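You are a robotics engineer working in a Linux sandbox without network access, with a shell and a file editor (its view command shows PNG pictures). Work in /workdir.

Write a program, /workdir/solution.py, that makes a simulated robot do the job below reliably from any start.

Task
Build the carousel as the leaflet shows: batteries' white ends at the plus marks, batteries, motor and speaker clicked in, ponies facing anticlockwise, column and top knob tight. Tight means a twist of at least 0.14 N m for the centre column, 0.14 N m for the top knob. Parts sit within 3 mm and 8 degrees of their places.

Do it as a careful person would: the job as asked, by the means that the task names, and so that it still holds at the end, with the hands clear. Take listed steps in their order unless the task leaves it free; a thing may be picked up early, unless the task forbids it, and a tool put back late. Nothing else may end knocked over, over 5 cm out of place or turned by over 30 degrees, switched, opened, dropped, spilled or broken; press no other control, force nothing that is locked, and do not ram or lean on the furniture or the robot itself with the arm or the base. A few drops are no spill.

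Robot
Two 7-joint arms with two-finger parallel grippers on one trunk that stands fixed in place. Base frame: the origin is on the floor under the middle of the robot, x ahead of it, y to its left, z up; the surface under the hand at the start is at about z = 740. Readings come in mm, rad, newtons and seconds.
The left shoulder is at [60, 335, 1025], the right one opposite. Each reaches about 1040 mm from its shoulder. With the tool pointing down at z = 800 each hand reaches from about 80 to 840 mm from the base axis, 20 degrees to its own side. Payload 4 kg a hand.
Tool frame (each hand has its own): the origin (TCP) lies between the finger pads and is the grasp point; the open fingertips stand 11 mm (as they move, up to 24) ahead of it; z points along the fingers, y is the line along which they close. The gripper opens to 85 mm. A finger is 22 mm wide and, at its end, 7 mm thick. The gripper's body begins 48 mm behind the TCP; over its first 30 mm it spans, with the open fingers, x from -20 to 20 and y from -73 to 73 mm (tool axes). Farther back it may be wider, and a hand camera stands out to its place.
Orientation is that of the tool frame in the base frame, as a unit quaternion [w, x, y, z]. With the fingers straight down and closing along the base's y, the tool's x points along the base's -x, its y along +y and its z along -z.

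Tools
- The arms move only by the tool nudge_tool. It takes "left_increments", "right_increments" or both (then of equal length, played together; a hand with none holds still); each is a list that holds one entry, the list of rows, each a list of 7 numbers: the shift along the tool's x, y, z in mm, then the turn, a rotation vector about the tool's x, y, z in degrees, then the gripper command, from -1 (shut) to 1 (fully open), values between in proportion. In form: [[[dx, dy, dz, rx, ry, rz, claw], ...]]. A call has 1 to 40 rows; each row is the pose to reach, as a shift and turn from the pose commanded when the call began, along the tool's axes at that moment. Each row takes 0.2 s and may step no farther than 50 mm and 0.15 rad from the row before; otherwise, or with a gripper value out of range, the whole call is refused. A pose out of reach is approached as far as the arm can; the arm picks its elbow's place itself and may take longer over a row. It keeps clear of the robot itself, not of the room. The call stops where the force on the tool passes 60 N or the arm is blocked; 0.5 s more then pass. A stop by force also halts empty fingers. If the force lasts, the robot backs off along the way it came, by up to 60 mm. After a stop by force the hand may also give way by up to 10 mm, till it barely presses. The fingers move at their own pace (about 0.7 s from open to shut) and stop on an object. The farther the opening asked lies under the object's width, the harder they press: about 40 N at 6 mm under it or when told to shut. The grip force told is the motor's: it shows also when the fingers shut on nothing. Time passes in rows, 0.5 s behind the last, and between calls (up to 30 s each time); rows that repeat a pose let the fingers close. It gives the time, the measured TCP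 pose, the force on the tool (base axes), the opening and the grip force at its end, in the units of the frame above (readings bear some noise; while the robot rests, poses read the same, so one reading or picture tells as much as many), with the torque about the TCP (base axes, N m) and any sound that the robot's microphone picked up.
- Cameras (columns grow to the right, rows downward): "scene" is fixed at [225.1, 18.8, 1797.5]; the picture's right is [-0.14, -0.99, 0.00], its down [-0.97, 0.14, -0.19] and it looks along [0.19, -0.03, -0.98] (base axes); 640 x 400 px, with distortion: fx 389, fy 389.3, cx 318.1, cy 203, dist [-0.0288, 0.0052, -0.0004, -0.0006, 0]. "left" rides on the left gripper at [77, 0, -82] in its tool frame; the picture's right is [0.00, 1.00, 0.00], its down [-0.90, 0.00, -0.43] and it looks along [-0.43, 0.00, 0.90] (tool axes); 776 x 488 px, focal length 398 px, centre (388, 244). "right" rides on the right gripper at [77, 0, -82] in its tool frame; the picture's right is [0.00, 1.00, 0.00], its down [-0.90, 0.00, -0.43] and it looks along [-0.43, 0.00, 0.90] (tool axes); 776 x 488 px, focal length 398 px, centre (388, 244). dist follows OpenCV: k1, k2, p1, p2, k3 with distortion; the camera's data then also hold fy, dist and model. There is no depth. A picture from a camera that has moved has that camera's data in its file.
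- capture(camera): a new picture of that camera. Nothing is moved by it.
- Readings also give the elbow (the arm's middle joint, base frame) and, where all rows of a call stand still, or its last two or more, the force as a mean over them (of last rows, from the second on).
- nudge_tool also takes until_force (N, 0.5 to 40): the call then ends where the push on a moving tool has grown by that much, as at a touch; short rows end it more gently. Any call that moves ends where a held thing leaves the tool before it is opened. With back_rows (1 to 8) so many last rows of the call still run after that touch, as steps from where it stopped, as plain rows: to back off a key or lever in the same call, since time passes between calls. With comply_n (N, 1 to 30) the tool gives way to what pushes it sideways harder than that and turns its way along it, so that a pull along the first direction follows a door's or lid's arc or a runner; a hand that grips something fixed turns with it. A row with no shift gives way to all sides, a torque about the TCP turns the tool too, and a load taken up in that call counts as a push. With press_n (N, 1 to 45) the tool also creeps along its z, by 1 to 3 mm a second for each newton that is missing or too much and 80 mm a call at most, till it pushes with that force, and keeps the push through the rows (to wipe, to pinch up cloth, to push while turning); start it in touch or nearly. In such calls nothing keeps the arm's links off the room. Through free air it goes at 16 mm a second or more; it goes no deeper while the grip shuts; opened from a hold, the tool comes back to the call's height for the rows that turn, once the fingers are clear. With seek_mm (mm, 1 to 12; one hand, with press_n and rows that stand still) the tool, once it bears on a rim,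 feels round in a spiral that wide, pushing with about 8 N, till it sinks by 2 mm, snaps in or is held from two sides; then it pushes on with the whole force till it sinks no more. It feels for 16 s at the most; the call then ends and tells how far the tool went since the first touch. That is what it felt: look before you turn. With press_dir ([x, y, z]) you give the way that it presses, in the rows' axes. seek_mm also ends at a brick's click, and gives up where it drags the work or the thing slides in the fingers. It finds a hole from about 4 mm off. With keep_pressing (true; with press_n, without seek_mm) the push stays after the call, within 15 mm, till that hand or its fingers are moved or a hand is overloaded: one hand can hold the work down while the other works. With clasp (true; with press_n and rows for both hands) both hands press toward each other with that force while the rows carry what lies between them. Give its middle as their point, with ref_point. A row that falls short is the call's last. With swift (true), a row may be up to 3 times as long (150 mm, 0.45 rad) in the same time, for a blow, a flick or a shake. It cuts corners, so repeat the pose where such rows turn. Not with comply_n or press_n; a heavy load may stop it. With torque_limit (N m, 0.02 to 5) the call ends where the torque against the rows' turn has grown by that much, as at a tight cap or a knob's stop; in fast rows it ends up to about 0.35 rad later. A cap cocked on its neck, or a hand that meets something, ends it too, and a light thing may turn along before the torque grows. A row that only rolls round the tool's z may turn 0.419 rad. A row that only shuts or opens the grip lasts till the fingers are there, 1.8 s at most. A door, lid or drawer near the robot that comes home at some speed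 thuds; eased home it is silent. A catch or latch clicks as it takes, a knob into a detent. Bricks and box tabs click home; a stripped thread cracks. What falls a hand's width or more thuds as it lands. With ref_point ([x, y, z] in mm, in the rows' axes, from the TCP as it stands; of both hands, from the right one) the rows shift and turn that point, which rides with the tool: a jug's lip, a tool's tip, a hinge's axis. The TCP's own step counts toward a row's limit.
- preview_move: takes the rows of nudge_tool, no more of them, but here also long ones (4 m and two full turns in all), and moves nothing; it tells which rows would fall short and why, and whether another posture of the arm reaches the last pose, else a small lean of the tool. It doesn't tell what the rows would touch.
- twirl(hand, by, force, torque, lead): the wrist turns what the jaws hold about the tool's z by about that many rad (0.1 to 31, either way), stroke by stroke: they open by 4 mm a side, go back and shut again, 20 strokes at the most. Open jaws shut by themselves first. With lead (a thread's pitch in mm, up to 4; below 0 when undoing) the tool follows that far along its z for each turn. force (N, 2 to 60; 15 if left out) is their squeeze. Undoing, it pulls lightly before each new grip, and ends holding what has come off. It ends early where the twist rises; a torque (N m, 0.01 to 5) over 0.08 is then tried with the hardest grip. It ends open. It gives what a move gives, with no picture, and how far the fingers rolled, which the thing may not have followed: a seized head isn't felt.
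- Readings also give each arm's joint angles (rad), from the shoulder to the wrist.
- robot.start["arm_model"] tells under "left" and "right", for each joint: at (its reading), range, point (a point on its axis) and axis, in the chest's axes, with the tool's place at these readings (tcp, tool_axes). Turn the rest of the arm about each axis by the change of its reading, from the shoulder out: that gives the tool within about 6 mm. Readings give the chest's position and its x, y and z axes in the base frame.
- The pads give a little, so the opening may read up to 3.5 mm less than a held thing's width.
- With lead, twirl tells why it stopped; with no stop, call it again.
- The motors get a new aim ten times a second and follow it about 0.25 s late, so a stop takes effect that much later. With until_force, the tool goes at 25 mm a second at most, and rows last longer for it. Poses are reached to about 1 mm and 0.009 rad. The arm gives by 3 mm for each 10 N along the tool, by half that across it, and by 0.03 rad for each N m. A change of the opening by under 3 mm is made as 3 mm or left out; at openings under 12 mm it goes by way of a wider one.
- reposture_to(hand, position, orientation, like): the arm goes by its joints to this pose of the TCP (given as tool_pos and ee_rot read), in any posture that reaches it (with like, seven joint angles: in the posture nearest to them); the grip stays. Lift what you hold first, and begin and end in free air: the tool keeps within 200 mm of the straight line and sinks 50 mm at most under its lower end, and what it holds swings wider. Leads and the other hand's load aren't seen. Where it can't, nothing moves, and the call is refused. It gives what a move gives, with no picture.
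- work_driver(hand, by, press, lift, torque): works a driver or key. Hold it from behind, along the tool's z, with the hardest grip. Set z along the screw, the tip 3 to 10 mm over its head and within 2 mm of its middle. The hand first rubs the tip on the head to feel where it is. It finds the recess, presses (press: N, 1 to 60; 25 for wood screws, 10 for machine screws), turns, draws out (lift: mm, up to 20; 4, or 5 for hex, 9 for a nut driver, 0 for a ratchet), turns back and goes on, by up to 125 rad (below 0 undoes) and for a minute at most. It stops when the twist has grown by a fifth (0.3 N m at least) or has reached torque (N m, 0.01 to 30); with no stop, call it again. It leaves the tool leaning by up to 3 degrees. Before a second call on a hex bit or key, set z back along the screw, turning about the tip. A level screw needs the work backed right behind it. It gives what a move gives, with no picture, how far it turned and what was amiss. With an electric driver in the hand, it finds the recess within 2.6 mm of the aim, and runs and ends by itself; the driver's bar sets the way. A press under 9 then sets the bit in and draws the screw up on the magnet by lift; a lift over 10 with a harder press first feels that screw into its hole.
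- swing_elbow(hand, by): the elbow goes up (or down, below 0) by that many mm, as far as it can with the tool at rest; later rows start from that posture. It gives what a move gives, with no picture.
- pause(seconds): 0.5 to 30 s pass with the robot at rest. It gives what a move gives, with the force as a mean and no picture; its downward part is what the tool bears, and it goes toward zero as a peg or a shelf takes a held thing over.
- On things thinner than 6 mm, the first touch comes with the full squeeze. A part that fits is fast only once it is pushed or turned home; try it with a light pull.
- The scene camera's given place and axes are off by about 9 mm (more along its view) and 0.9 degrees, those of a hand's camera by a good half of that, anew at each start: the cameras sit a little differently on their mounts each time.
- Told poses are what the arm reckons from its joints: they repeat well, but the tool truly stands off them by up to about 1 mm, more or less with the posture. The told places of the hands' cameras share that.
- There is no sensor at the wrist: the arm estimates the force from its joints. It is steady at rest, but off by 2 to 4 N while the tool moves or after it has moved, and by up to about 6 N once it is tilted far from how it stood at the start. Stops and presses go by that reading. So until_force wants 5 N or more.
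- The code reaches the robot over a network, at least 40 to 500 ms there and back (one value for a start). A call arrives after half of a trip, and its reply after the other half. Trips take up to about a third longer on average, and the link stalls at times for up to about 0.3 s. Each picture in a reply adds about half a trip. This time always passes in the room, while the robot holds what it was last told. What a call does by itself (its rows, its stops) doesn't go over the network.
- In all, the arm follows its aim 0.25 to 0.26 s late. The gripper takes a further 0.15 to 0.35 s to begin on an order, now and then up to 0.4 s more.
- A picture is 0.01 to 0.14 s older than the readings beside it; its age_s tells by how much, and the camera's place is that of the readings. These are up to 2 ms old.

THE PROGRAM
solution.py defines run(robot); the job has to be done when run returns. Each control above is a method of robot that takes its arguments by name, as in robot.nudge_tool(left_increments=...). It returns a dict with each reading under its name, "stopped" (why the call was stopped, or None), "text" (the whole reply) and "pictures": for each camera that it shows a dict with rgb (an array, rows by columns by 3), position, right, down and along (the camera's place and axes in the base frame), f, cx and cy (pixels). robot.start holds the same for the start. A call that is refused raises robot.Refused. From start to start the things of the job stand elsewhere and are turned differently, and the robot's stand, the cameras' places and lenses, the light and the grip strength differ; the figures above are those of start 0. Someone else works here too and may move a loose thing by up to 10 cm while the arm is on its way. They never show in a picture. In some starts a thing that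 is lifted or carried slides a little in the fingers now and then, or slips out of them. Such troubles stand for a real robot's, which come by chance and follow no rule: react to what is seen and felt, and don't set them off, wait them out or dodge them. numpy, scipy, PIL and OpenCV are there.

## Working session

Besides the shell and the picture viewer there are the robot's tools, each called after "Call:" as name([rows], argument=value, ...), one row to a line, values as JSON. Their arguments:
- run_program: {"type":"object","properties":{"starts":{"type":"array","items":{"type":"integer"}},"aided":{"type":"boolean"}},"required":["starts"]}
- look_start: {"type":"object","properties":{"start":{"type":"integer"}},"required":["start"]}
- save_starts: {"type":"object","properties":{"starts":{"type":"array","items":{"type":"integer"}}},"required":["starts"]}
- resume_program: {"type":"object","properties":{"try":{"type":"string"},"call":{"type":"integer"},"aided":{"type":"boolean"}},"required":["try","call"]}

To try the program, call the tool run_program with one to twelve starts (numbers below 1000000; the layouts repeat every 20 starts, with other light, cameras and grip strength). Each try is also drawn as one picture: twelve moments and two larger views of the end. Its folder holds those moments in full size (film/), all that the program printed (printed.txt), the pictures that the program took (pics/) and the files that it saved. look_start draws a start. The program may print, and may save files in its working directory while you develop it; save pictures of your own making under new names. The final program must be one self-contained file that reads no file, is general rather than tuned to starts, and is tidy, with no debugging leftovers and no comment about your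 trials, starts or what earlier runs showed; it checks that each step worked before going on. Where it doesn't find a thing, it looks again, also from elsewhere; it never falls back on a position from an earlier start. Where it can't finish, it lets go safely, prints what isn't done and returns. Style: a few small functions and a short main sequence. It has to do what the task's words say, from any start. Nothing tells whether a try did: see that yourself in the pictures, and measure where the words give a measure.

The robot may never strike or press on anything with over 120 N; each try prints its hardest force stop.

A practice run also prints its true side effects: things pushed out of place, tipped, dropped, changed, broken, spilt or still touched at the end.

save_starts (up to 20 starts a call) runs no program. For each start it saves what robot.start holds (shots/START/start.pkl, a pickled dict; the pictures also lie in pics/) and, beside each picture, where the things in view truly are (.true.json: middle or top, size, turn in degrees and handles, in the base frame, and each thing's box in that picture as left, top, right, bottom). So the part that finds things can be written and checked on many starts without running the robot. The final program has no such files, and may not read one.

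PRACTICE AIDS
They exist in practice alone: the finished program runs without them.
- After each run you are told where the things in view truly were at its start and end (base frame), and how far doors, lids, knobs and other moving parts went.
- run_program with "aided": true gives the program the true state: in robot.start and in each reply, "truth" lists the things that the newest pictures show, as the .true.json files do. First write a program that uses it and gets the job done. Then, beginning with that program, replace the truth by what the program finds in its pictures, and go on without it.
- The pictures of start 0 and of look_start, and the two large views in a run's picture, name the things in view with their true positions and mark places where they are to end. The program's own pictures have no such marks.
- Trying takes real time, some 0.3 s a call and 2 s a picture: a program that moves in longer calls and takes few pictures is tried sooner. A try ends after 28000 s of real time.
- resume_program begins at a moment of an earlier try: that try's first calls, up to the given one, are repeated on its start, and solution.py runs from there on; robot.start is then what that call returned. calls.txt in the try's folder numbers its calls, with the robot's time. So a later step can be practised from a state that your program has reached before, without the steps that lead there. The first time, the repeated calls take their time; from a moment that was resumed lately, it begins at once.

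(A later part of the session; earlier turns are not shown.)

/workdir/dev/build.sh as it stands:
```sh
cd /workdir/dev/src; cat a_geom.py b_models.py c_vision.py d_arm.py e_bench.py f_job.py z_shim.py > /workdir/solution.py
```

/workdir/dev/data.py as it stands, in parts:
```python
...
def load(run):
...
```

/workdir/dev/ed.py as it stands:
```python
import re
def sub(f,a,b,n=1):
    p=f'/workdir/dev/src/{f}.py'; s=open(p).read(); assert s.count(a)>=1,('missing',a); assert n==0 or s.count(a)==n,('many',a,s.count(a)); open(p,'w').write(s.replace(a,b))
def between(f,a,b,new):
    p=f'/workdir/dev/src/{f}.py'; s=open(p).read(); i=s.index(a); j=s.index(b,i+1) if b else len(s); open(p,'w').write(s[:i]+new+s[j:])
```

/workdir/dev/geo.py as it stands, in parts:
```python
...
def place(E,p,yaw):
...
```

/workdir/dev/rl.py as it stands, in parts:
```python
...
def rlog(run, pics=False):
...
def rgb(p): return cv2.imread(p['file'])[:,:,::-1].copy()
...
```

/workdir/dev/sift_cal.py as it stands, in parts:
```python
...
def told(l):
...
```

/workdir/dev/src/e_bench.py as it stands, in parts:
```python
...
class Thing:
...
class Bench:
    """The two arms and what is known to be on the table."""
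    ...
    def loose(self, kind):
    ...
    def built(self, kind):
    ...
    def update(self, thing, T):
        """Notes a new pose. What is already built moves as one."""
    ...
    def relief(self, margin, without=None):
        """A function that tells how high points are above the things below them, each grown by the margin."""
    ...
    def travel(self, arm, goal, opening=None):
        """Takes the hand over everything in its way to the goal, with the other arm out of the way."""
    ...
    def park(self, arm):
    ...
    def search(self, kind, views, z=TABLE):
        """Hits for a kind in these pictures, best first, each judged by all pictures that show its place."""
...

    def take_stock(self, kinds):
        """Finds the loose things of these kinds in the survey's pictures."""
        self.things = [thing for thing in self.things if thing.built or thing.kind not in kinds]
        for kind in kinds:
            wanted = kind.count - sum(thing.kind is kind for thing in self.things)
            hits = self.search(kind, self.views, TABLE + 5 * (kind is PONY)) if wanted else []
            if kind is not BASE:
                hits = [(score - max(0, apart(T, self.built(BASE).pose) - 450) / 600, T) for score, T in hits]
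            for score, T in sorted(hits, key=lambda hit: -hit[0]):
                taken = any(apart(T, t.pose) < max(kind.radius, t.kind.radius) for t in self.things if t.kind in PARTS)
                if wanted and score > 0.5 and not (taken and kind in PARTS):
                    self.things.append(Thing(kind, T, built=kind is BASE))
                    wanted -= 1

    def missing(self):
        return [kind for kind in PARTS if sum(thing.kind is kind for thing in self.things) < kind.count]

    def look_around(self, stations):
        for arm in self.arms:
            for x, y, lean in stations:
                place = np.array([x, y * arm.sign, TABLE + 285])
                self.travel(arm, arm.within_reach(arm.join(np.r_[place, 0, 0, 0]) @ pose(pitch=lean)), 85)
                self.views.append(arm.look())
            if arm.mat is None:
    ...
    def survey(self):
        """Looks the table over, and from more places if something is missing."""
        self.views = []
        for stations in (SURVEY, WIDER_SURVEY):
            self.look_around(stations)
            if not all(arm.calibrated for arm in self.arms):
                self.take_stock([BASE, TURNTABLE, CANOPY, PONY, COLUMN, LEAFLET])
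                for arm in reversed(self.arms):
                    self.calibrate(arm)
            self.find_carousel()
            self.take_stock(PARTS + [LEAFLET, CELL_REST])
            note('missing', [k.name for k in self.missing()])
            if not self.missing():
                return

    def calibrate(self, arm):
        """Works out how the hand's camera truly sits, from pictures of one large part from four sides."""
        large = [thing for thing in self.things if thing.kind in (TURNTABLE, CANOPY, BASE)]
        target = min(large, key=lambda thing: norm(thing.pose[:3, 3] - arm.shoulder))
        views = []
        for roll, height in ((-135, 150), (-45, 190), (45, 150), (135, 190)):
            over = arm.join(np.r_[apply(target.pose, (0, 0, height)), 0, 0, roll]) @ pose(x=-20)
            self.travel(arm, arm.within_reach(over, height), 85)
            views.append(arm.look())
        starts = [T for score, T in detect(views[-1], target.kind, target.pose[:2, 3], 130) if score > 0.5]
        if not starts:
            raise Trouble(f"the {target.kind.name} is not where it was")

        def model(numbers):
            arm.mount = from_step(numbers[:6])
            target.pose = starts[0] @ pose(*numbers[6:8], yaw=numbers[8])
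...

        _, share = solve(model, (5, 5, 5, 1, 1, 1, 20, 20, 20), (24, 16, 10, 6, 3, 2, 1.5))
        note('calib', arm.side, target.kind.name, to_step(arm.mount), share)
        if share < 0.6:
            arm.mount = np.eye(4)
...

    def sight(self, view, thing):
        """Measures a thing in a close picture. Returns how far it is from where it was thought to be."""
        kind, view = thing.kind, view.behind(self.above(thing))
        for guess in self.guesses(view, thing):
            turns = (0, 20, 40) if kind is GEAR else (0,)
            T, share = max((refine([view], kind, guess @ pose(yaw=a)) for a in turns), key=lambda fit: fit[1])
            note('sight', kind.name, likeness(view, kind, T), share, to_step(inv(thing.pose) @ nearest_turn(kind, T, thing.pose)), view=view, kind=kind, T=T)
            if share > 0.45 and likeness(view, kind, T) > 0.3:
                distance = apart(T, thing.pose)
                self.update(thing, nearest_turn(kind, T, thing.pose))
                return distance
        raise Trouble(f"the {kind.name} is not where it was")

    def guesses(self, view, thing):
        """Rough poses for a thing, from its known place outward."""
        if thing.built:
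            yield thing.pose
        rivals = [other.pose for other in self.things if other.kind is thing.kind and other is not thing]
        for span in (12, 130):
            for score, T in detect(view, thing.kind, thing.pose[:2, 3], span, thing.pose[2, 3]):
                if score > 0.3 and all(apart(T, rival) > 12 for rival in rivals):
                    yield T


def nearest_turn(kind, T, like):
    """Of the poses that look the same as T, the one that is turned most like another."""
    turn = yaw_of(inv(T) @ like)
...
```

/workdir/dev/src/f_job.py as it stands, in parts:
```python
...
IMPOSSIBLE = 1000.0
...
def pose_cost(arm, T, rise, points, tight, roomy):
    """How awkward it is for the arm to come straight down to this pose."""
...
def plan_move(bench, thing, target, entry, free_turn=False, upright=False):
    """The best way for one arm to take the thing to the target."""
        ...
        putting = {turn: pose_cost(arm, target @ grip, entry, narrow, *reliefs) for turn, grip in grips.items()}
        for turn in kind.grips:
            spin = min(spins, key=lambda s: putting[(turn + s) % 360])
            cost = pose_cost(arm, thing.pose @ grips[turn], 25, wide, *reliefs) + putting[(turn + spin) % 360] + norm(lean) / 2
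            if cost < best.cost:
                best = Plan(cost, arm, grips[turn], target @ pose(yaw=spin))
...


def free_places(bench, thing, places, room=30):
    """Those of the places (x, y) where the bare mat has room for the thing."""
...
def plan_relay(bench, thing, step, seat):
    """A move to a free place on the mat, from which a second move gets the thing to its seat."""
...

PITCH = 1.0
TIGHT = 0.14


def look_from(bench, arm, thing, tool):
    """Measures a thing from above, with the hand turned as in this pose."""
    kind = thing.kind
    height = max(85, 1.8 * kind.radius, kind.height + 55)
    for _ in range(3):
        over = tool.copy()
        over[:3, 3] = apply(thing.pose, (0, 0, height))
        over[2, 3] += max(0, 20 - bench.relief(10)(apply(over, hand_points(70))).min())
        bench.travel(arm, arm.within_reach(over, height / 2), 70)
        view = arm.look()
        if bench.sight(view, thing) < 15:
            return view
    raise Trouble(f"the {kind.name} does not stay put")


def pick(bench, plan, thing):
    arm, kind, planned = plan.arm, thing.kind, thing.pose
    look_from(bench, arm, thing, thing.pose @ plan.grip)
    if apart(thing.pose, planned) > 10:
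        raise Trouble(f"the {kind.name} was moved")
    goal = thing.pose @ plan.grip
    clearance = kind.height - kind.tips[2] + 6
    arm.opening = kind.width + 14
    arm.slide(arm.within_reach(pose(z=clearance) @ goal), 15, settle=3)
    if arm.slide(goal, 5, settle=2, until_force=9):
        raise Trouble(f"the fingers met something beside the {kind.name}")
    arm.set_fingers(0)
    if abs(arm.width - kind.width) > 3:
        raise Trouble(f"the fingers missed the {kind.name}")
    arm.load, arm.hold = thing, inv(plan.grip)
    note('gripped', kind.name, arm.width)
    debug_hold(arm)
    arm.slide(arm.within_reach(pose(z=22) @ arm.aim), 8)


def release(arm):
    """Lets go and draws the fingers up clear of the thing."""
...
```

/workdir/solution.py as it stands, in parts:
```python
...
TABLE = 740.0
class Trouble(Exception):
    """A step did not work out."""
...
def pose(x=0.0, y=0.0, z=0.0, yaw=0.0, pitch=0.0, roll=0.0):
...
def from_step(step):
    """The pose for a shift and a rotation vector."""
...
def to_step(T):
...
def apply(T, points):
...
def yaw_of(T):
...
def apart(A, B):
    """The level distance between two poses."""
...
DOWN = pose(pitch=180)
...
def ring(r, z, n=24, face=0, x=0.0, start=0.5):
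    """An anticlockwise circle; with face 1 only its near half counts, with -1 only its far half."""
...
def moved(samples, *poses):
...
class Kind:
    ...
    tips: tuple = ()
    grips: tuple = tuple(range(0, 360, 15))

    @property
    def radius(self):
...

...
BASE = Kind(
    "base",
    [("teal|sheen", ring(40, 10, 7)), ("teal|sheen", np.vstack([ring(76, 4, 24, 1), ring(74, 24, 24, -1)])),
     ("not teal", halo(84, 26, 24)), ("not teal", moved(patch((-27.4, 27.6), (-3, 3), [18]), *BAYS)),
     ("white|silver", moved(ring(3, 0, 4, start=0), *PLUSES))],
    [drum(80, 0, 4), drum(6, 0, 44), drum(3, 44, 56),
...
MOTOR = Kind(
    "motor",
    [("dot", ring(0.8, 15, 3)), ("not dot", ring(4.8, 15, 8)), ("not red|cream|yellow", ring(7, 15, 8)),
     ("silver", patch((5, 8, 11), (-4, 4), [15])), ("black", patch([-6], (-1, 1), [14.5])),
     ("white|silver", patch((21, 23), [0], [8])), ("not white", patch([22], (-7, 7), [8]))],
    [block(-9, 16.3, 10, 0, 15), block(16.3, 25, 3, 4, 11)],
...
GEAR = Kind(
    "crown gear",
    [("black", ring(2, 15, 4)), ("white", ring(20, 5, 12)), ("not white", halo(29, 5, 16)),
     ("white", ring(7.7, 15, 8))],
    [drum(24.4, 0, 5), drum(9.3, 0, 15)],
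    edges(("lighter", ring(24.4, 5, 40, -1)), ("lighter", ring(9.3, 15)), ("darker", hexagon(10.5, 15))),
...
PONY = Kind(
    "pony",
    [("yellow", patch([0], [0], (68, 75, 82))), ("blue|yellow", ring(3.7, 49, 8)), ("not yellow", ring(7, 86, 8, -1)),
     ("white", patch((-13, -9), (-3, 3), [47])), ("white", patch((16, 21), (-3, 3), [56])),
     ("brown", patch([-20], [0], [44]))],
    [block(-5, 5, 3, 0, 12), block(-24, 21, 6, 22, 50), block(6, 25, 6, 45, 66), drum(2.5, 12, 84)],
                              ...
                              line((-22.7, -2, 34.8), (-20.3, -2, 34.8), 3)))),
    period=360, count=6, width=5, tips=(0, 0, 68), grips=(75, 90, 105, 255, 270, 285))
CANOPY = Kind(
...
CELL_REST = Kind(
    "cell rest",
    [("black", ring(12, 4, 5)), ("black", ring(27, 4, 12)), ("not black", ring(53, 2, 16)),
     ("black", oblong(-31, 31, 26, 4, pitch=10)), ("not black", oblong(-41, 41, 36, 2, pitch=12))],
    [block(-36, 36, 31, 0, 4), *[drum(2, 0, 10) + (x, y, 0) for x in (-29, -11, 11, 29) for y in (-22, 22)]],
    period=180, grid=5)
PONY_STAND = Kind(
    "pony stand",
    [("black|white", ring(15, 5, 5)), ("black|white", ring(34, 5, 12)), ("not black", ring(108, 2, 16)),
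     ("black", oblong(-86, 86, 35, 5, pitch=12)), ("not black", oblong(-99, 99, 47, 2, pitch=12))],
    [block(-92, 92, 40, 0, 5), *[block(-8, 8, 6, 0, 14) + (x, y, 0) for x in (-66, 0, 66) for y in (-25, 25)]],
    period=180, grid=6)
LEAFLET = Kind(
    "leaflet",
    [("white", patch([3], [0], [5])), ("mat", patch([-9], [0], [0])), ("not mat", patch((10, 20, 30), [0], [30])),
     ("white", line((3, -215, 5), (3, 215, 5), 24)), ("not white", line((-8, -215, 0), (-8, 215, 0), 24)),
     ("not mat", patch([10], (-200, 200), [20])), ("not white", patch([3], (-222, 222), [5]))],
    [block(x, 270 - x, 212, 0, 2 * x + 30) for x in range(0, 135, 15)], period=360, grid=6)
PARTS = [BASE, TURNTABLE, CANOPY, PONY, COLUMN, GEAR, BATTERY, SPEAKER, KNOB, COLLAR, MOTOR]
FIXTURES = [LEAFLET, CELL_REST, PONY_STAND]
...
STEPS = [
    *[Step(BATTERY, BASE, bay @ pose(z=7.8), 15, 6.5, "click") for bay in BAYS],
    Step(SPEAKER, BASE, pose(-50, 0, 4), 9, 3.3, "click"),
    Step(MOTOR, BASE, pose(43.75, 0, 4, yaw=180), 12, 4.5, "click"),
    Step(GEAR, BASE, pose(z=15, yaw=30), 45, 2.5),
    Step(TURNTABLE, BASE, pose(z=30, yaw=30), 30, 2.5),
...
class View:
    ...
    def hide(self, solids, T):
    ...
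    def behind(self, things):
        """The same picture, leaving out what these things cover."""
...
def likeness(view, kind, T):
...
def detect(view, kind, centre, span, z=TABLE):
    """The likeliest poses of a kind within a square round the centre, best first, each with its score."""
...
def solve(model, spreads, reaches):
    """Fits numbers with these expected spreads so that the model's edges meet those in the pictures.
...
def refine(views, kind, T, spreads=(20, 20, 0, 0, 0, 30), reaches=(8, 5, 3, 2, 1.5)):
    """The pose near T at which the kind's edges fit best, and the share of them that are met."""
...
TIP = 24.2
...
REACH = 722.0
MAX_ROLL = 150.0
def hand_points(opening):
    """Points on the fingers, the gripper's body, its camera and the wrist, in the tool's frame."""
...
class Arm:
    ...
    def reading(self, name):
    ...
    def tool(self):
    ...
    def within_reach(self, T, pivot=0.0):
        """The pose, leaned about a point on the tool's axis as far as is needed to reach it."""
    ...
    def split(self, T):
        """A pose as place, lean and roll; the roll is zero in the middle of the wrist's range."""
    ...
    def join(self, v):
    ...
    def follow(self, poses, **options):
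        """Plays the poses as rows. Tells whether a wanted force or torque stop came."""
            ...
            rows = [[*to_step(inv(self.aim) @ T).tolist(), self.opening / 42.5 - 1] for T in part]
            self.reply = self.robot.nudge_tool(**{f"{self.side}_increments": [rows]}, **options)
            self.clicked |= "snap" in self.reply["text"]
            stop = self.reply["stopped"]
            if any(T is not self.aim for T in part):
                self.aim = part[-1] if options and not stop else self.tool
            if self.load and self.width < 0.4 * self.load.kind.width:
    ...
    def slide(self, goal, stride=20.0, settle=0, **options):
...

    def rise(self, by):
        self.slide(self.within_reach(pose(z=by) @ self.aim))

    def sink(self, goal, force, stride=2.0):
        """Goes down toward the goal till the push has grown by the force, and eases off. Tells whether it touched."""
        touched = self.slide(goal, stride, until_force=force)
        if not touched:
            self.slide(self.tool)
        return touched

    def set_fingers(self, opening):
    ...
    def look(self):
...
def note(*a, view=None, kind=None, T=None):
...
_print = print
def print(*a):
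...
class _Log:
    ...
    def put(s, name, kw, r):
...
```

View /tmp/a.png

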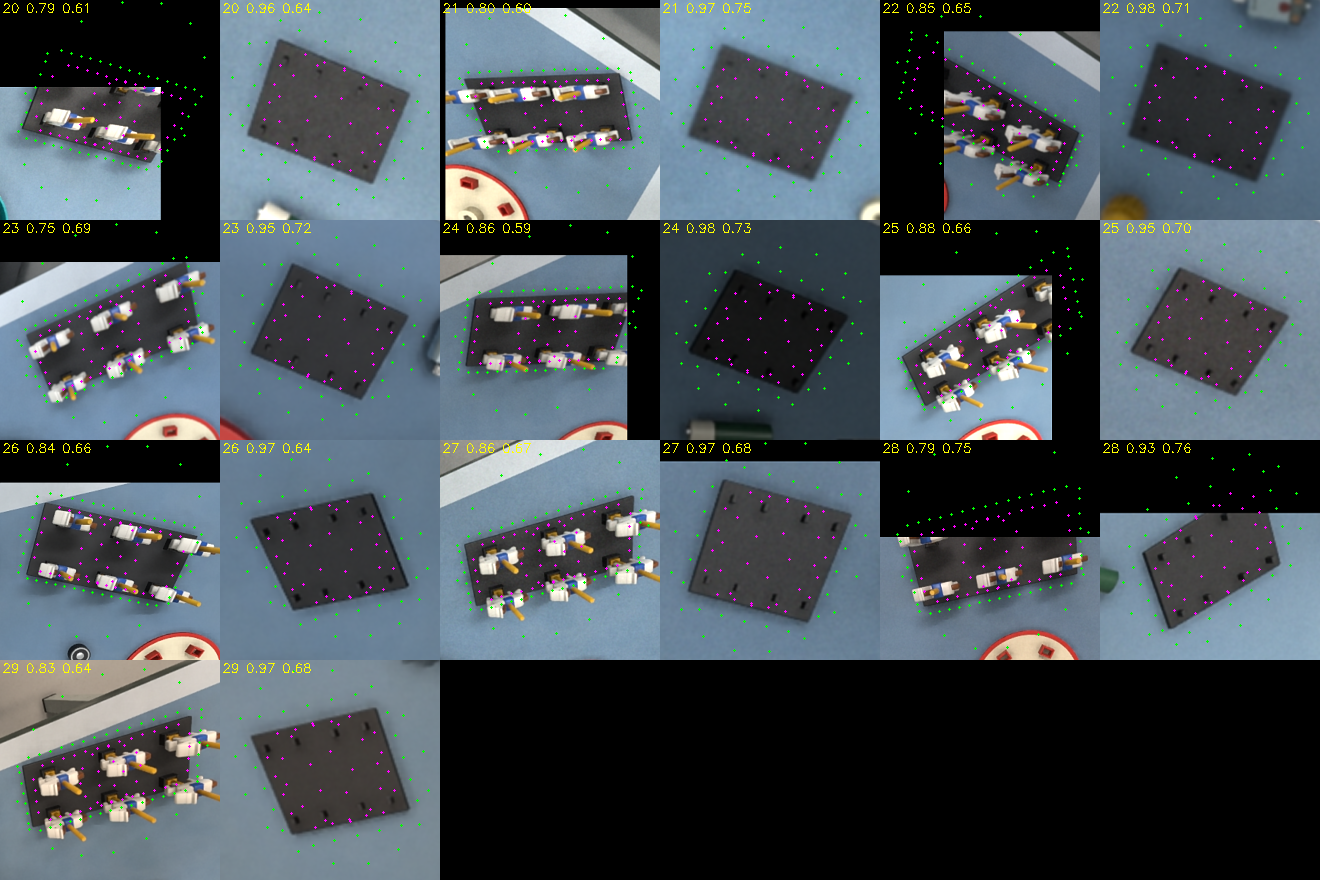

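```bash
cd /workdir/dev; python3 - <<'E'
from ed import *
sub('b_models','''    grips: tuple = tuple(range(0, 360, 15))
''','''    grips: tuple = tuple(range(0, 360, 15))
    leeway: int = 0
''')
sub('b_models','grips=(75, 90, 105, 255, 270, 285))','grips=(90, 270), leeway=45)')
# ---- arm
sub('d_arm','''            self.reply = self.robot.nudge_tool(**{f"{self.side}_increments": [rows]}, **options)
''','''            try:
                self.reply = self.robot.nudge_tool(**{f"{self.side}_increments": [rows]}, **options)
            except self.robot.Refused as refusal:
                raise Trouble(f"a move was refused: {refusal}") from refusal
''')
sub('d_arm','''    def sink(self, goal, force, stride=2.0):
        """Goes down toward the goal till the push has grown by the force, and eases off. Tells whether it touched."""
        touched = self.slide(goal, stride, until_force=force)
        if not touched:
            self.slide(self.tool)
        return touched
''','''    def sink(self, goal, force, stride=3.0):
        """Goes down toward the goal till the push has grown by the force, and eases off."""
        if not self.slide(goal, stride, until_force=force):
            self.slide(self.tool)
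''')
# ---- bench
between('e_bench','    def take_stock(self','    def missing(self','''    def take_stock(self, kinds):
        """Finds the loose things of these kinds in the survey's pictures."""
        self.things = [thing for thing in self.things if thing.built or thing.kind not in kinds]
        for kind in kinds:
            wanted = kind.count - sum(thing.kind is kind for thing in self.things)
            hits = self.search(kind, self.views, TABLE + 5 * (kind is PONY)) if wanted else []
            if kind is not BASE:
                hits = [(score - max(0, apart(T, self.built(BASE).pose) - 450) / 600, T) for score, T in hits]
            for score, T in sorted(hits, key=lambda hit: -hit[0]):
                taken = any(apart(T, t.pose) < max(kind.radius, t.kind.radius) for t in self.things if t.kind in PARTS)
                if wanted and score > 0.5 and not (taken and kind in PARTS):
                    self.things.append(Thing(kind, T, built=kind is BASE))
                    wanted -= 1

    def ground(self, T):
        """The height of the table, or of the plate that lies on it, at this place."""
        for plate in self.loose(CELL_REST) + self.loose(PONY_STAND):
            corner = plate.kind.solids[0].max(axis=0)
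            if (abs((inv(plate.pose) @ T)[:2, 3]) < corner[:2]).all():
                return TABLE + corner[2]
        return TABLE

''')
sub('e_bench','PARTS + [LEAFLET, CELL_REST]','PARTS + FIXTURES')
between('e_bench','''        starts = [T for score, T in detect(views[-1]''','''        _, share = solve(model''','''        hits = [detect(view, target.kind, target.pose[:2, 3], 60) for view in views]
        if not all(hits):
            raise Trouble(f"the {target.kind.name} is not where it was")
        seen = [hit[0][1] for hit in hits]
        start = pose(*np.mean(seen, axis=0)[:3, 3], yaw_of(seen[-1]))
        shift = np.mean([(start - T)[:3, 3] @ view.told[:3, :3] for T, view in zip(seen, views)], axis=0)

        def model(numbers):
            arm.mount = pose(*shift) @ from_step(numbers[:6])
            target.pose = start @ pose(*numbers[6:8], yaw=numbers[8])
            return [(view, moved(target.kind.edges, target.pose)) for view in views]

''')
sub('e_bench','if share < 0.6:','if share < 0.75:')
between('e_bench','    def sight(self','def nearest_turn','''    def sight(self, view, thing):
        """Measures a thing in a close picture. Returns how far it is from where it was thought to be."""
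        kind, view = thing.kind, view.behind(self.above(thing))
        for guess in self.guesses(view, thing):
            turns = (0, 20, 40) if kind is GEAR else (0,)
            T, share = max((refine([view], kind, guess @ pose(yaw=a)) for a in turns), key=lambda fit: fit[1])
            note('sight', kind.name, likeness(view, kind, T), share, to_step(inv(thing.pose) @ nearest_turn(kind, T, thing.pose)), view=view, kind=kind, T=T)
            if share > 0.45 and share + likeness(view, kind, T) > 0.9:
                distance = apart(T, thing.pose)
                self.update(thing, nearest_turn(kind, T, thing.pose))
                return distance
        return np.inf

    def guesses(self, view, thing):
        """Rough poses for a thing, from its known place outward."""
        if thing.built:
            yield thing.pose
        rivals = [other.pose for other in self.things if other.kind is thing.kind and other is not thing]
        z = thing.pose[2, 3] if thing.built else self.ground(thing.pose)
        for span in (12, 130):
            for score, T in detect(view, thing.kind, thing.pose[:2, 3], span, z):
                if score > 0.25 and all(apart(T, rival) > 12 for rival in rivals):
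                    yield T


''')
# ---- job
sub('f_job','''        for turn in kind.grips:
            spin = min(spins, key=lambda s: putting[(turn + s) % 360])
            cost = pose_cost(arm, thing.pose @ grips[turn], 25, wide, *reliefs) + putting[(turn + spin) % 360] + norm(lean) / 2
''','''        for square, skew in product(kind.grips, range(-kind.leeway, kind.leeway + 1, 15)):
            turn = (square + skew) % 360
            spin = min(spins, key=lambda s: putting[(turn + s) % 360])
            cost = pose_cost(arm, thing.pose @ grips[turn], 25, wide, *reliefs) + putting[(turn + spin) % 360]
            cost += norm(lean) / 2 + (skew / 17) ** 2
''')
between('f_job','PITCH = 1.0',None,'''PITCH = 1.0
TIGHT = 0.14
SIDESTEPS = [(0, 0, 0), (45, 25, -10), (-35, -30, -25), (0, 0, -10)]


def view_of(bench, arm, thing, tool, sidestep):
    """A picture of a thing from above, with the hand turned as in this pose."""
    height = max(85, 1.8 * thing.kind.radius, thing.kind.height + 55)
    over = pose(*apply(thing.pose, (0, 0, height)) - tool[:3, 3]) @ tool @ pose(*sidestep)
    over[2, 3] += max(0, 20 - bench.relief(10)(apply(over, hand_points(70))).min())
    bench.travel(arm, arm.within_reach(over, height / 2), 70)
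    return arm.look()


def inspect(bench, arm, thing, tool):
    """Measures where a thing is, if need be from several places."""
    for sidestep in SIDESTEPS:
        if bench.sight(view_of(bench, arm, thing, tool, sidestep), thing) < 15:
            return
    raise Trouble(f"the {thing.kind.name} is not where it was")


def pick(bench, plan, thing):
    arm, kind, planned = plan.arm, thing.kind, thing.pose
    inspect(bench, arm, thing, thing.pose @ plan.grip)
    if apart(thing.pose, planned) > 15:
        raise Trouble(f"the {kind.name} was moved")
    goal = thing.pose @ plan.grip
    arm.set_fingers(kind.width + 14)
    bench.travel(arm, arm.within_reach(pose(z=kind.height - kind.tips[2] + 6) @ goal))
    if arm.slide(goal, 5, settle=1, until_force=10):
        raise Trouble(f"the fingers met something beside the {kind.name}")
    arm.set_fingers(0)
    if abs(arm.width - kind.width) > 3:
        raise Trouble(f"the fingers missed the {kind.name}")
    arm.load, arm.hold = thing, inv(plan.grip)
    note('gripped', kind.name, arm.width, arm.reading('grasp_force'))
    arm.rise(22, 8)


def release(arm):
    """Lets go and draws the fingers up clear of the thing."""
    thing, arm.load = arm.load, None
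    thing.pose = level(arm.aim @ arm.hold)
    arm.set_fingers(max(arm.width + 4.5, 13))
    arm.rise(thing.kind.height - thing.kind.tips[2] + 8)


def level(T):
    return pose(*T[:3, 3], yaw_of(T))


def put_down(bench, arm, place):
    thing = arm.load
    bench.travel(arm, arm.within_reach(pose(z=15) @ place @ inv(arm.hold)))
    arm.sink(pose(z=-22) @ arm.aim, 6)
    release(arm)
    thing.pose[2, 3] = place[2, 3]


def check_hold(arm, view):
    """Measures how the part sits in the fingers."""
    kind = arm.load.kind

    def held(step):
        return pose(z=TIP - 5) @ from_step(step) @ pose(z=5 - TIP) @ arm.hold

    spreads = (3, 0.5, 0.15, 0.5, 1, 3 if kind.period else 0)
    step, share = solve(lambda s: [(view, moved(kind.edges, view.tool @ held(s)))], spreads, (8, 5, 3, 2))
    note('hold', kind.name, step, share, view=view, kind=kind, T=view.tool @ held(step))
    if share > 0.35:
        arm.hold = held(step)
    view.hide(kind.solids, view.tool @ arm.hold)


def line_up(bench, arm, step, seat):
    """Holds the part just above its seat, by a picture of both. Returns the tool's pose with the part seated."""
    anchor = bench.built(step.anchor)
    bench.travel(arm, arm.within_reach(pose(z=step.entry + 12) @ anchor.pose @ seat @ inv(arm.hold)))
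    view = arm.look()
    check_hold(arm, view)
    if step.kind.radius < 40 and bench.sight(view, anchor) > 10:
        raise Trouble(f"the {step.anchor.name} is not where it was")
    return nearest_turn(step.kind, anchor.pose @ seat, arm.aim @ arm.hold) @ inv(arm.hold)


def insert(bench, arm, step, seat):
    """Lowers the part into its seat, trying a little to each side if it catches."""
    for offset in [(0, 0), (0, 0), (0.8, 0), (-0.8, 0), (0, 0.8), (0, -0.8), (1.7, 0), (-1.7, 0)]:
        goal = line_up(bench, arm, step, seat) @ pose(*offset)
        arm.slide(pose(z=step.entry) @ goal, settle=2)
        arm.sink(pose(z=-9) @ goal, 6 if step.fastening else 10)
        note('insert', step.kind.name, offset, arm.tool[:3, 3] - goal[:3, 3], arm.clicked, 'z', (arm.tool @ arm.hold)[2, 3] - TABLE)
        if arm.tool[2, 3] - goal[2, 3] < -5:
            raise Trouble(f"the {step.kind.name} met no seat")
        if arm.tool[2, 3] - goal[2, 3] < step.slack:
            return
    raise Trouble(f"the {step.kind.name} did not go in")


def click_in(arm):
    """Presses the part home, in the grip and, if that brings no click, with the closed fingertips."""
    kind = arm.load.kind
    if not arm.clicked and kind is not MOTOR:
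        arm.sink(pose(z=-18) @ arm.aim, 24, 1.5)
    release(arm)
    for force in (25, 32, 39):
        if not arm.clicked:
            above = arm.aim
            arm.set_fingers(0)
            arm.sink(pose(z=-10 - 0.65 * force) @ above, force, 1.5)
            arm.slide(above)
    if not arm.clicked:
        raise Trouble(f"the {kind.name} did not click in")


def press_and_turn(arm, axis, sweep, limit):
    """Turns clockwise about the upright axis, pressing so that the base stays put. Tells whether the limit came."""
    start = pose(z=arm.tool[2, 3] - arm.aim[2, 3] - 5) @ arm.aim
    turns = np.r_[0, np.linspace(0, sweep, int(sweep / 8.3) + 2)]
    return arm.follow([axis @ pose(z=-PITCH * a / 360, yaw=-a) @ inv(axis) @ start for a in turns], torque_limit=limit)


def screw_down(arm):
    """Turns the part stroke by stroke till it is tight.

    The twist is the torque that goes when the fingers open. Once they slip, it reads about 0.6 of what they gave.
    """
    kind, axis, height = arm.load.kind, level(arm.aim @ arm.hold), arm.tool[2, 3]
    arm.load, twists = None, []
    for _ in range(32):
        roll = arm.split(arm.aim)[5]
        stiff = twists and twists[-1] > 0.5 * TIGHT
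        if stiff or press_and_turn(arm, axis, max(1, roll + MAX_ROLL - 20), 0.22):
            press_and_turn(arm, axis, 15, 0.7)
        loaded, rolled = arm.reading("moment")[2], arm.split(arm.aim)[5]
        arm.set_fingers(kind.width + 8)
        twists.append(loaded - arm.reading("moment")[2])
        note('stroke', roll, arm.split(arm.tool)[[2, 5]], height, 'twist', twists[-1])
        if twists[-1] > 1.3 * TIGHT or sum(twist > 0.7 * TIGHT for twist in twists[-4:]) == 4:
            arm.rise(kind.height - kind.tips[2] + 13)
            return
        height -= PITCH * (roll - rolled) / 360
        arm.slide(arm.join(np.r_[axis[:2, 3], height, 0, 0, rolled if rolled > -60 else MAX_ROLL - 5]))
        arm.set_fingers(0)
        if abs(arm.width - kind.width) > 3:
            raise Trouble(f"the fingers missed the {kind.name}")
    raise Trouble(f"the {kind.name} did not get tight")


def confirm(bench, arm, step, seat, thing):
    """Checks in a picture that the part sits in its seat."""
    anchor = bench.built(step.anchor)
    for sidestep in SIDESTEPS:
        thing.pose = anchor.pose @ seat
        view = view_of(bench, arm, thing, arm.aim, sidestep)
        if thing.kind.radius < 40:
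            bench.sight(view.behind([thing]), anchor)
        T, share = refine([view], thing.kind, anchor.pose @ seat, (20, 20, 0, 0, 0, 3))
        miss = to_step(inv(anchor.pose @ seat) @ T)
        note('confirm', miss, share, view=view, kind=thing.kind, T=T)
        if share > 0.4 and norm(miss[:2]) < 3 + thing.kind.radius // 40 * 3 and abs(miss[5]) < 8:
            thing.pose, thing.built = anchor.pose @ seat, True
            return
    raise Trouble(f"the {thing.kind.name} is not in its place")


def fit_part(bench, step):
    """Takes a loose part to its seat and fastens it there."""
    anchor = bench.built(step.anchor)
    for _ in range(3):
        seat = anchor.pose @ step.seat
        options = [(plan_move(bench, thing, seat, step.entry, upright=step.fastening == "screw"), thing)
                   for thing in bench.loose(step.kind)]
        if not options:
            raise Trouble(f"no {step.kind.name} was found")
        plan, thing = min(options, key=lambda option: option[0].cost)
        note('plan', step.kind.name, plan.arm.side, plan.cost, plan.arm.split(thing.pose @ plan.grip).round(), plan.arm.split(plan.target @ plan.grip).round())
        relay = plan_relay(bench, thing, step, seat) if plan.cost > 20 else plan
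        if min(relay.cost, plan.cost) >= IMPOSSIBLE:
            raise Trouble(f"the {step.kind.name} is out of reach")
        if relay.cost >= plan.cost:
            break
        note('relay', relay.arm.side, relay.cost, relay.target[:2, 3])
        pick(bench, relay, thing)
        put_down(bench, relay.arm, relay.target)
    arm, seat = plan.arm, inv(anchor.pose) @ plan.target
    if step.kind.radius > 40 or step is STEPS[0]:
        inspect(bench, arm, anchor, plan.target @ plan.grip)
    pick(bench, plan, thing)
    arm.clicked = False
    insert(bench, arm, step, seat)
    if step.fastening == "click":
        click_in(arm)
    elif step.fastening == "screw":
        screw_down(arm)
    else:
        release(arm)
    confirm(bench, arm, step, seat, thing)


def bring_near(bench):
    """Shifts the base a little if no arm could stand upright over the finished carousel."""
    base = bench.built(BASE)

    def stretch(T):
        return min(arm.stretch(T @ pose(z=215) @ DOWN) for arm in bench.arms)

    if stretch(base.pose) > REACH:
        gaps = bench.relief(6, base)
        places = [pose(*shift) @ base.pose for r in (0, 20, 30, 40) for shift in ring(r, 0)[:, :2]]
        places = [T for T in places if gaps(apply(T, ring(BASE.radius, 0, 90)[:, :3])).min() > -1] or [base.pose]
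        plan = plan_move(bench, base, min(places, key=stretch), 15)
        pick(bench, plan, base)
        put_down(bench, plan.arm, plan.target)


def let_go(bench):
    """Sets down whatever is held on a free place of the mat, and opens the fingers."""
    for arm in bench.arms:
        if arm.load:
            here = arm.aim @ arm.hold
            places = free_places(bench, arm.load, product(range(340, 640, 20), range(-400, 401, 20)))
            places = [place @ pose(yaw=yaw_of(here)) for place in places]
            places = [place for place in places if arm.stretch(place @ inv(arm.hold)) < REACH - 20 and abs(arm.split(place @ inv(arm.hold))[5]) < MAX_ROLL]
            put_down(bench, arm, min(places, key=lambda place: apart(place, here), default=arm.load.pose))
        elif arm.opening == 0:
            arm.set_fingers(arm.width + 13)


def persist(bench, action, tries=3):
    """Runs the action; after any trouble, lets go, looks the table over again and tries anew."""
    for attempt in range(tries):
        try:
            if attempt or not bench.views:
                let_go(bench)
                bench.survey()
            action()
            return True
        except Trouble as trouble:
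            print(f"Trouble: {trouble}.")
    return False


def run(robot):
    bench = Bench(robot)
    if not persist(bench, lambda: bring_near(bench)):
        return
    for step in STEPS:
        if not persist(bench, lambda: fit_part(bench, step), 2):
            return
    for arm in bench.arms:
        bench.park(arm)
''')
sub('d_arm','''    def rise(self, by):
        self.slide(self.within_reach(pose(z=by) @ self.aim))''','''    def rise(self, by, stride=12.0):
        self.slide(self.within_reach(pose(z=by) @ self.aim), stride)''')
E
sh build.sh;  python3 t_fake.py | cut -c35-200 | grep '1000\|[0-9][0-9]/'; cat > t_cal.py <<'E'
# replays survey + calibration of a recorded run with the present code
from rl import *
import sys,types,time
run_=sys.argv[1]; L=rlog(run_)
os.makedirs('/tmp/fake',exist_ok=True); os.chdir('/tmp/fake')
exec(open('/workdir/solution.py').read())
class Fake:
    Refused=Exception
    def __init__(s): s.start=L[0][2]; s.i=0
    def capture(s,camera):
        s.i=next(i for i in range(s.i+1,len(L)) if L[i][0]=='capture'); r=L[s.i][2]; p=r['pictures'][camera]; p['rgb']=rgb(p); return r
b=Bench(Fake()); b.travel=lambda *a:None
t=time.time(); b.survey(); _print(time.time()-t); _print(open('notes.txt').read())
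for t in b.things: _print(t.kind.name,t.pose[:3,3],round(yaw_of(t.pose)),b.ground(t.pose))
E
python3 t_cal.py 016_start2
```

```text
149] bat:l1 bat:r1000 spe:l0 mot:r1 gea:r0 tur:l0 col:r0 pon:l2 pon:l0 pon:l0 pon:r0 pon:r1 pon:r4 can:r0 col:r0 -
143] bat:l1 bat:l10/14 spe:l3/4 mot:r4 gea:r6/8 tur:l0 col:r1000 pon:l0 pon:l3 pon:l10/8 pon:l7/4 pon:l1 pon:l0 can:l5/8 col:r9/14 -
0] bat:l2 bat:l4 spe:l0 mot:r12/20 gea:l1 tur:l0 col:r1000 pon:l2 pon:l6 pon:l3 pon:l0 pon:l0 pon:l0 can:l3/4 col:l1 -
144] bat:l1 bat:r5/4 spe:l0 mot:l2 gea:l3 tur:l0 col:l1000 pon:l1 pon:l0 pon:l0 pon:l1 pon:l4 pon:l3 can:l0 col:l4/4 -
 141] bat:l2 bat:l7 spe:l0 mot:l4/4 gea:r6/8 tur:l2 col:r1000 pon:l0 pon:r6/4 pon:l10/8 pon:l9/8 pon:l1 pon:l0 can:r8/14 col:r8/14 -
 148] bat:l1 bat:r13/20 spe:r0 mot:r0 gea:r0 tur:l0 col:r0 pon:l0 pon:l0 pon:r1 pon:r3 pon:l3 pon:l0 can:r0 col:r0 -
30.09792923927307
   0 calib right canopy [-0.53  0.75  6.53 -0.4  -0.53  0.27] 0.90
   0 calib left turntable [ -7.96   5.48 -17.35  -0.16   0.01  -0.82] 0.98
   0 missing []

base [615.41 -86.79 740.  ] -2 740.0
turntable [641.65 116.38 740.  ] 20 740.0
canopy [ 652.17 -280.98  740.  ] 24 740.0
pony [505.77 285.68 745.  ] -91 745.0
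pony [457.62 282.46 745.  ] -84 745.0
pony [509.62 219.99 745.  ] -93 745.0
pony [511.21 144.99 745.  ] -82 745.0
pony [458.46 145.86 745.  ] -86 745.0
pony [462.19 217.32 745.  ] -82 745.0
centre column [ 537.78 -377.08  740.  ] 0 740.0
crown gear [ 478.88 -494.77  740.  ] 35 740.0
battery [ 529.29 -287.16  740.  ] 77 740.0
battery [439.59  67.83 740.  ] 176 740.0
speaker [420.35 -97.33 740.  ] 0 740.0
top knob [ 531.11 -219.33  740.  ] 0 740.0
collar [ 498.49 -414.16  740.  ] 0 740.0
motor [ 383.3  -177.04  740.  ] -78 740.0
leaflet [801.71 -76.77 740.  ] 1 740.0
cell rest [ 457.6  -194.67  740.  ] 90 744.0
pony stand [476.48 215.41 740.  ] 94 745.0
```

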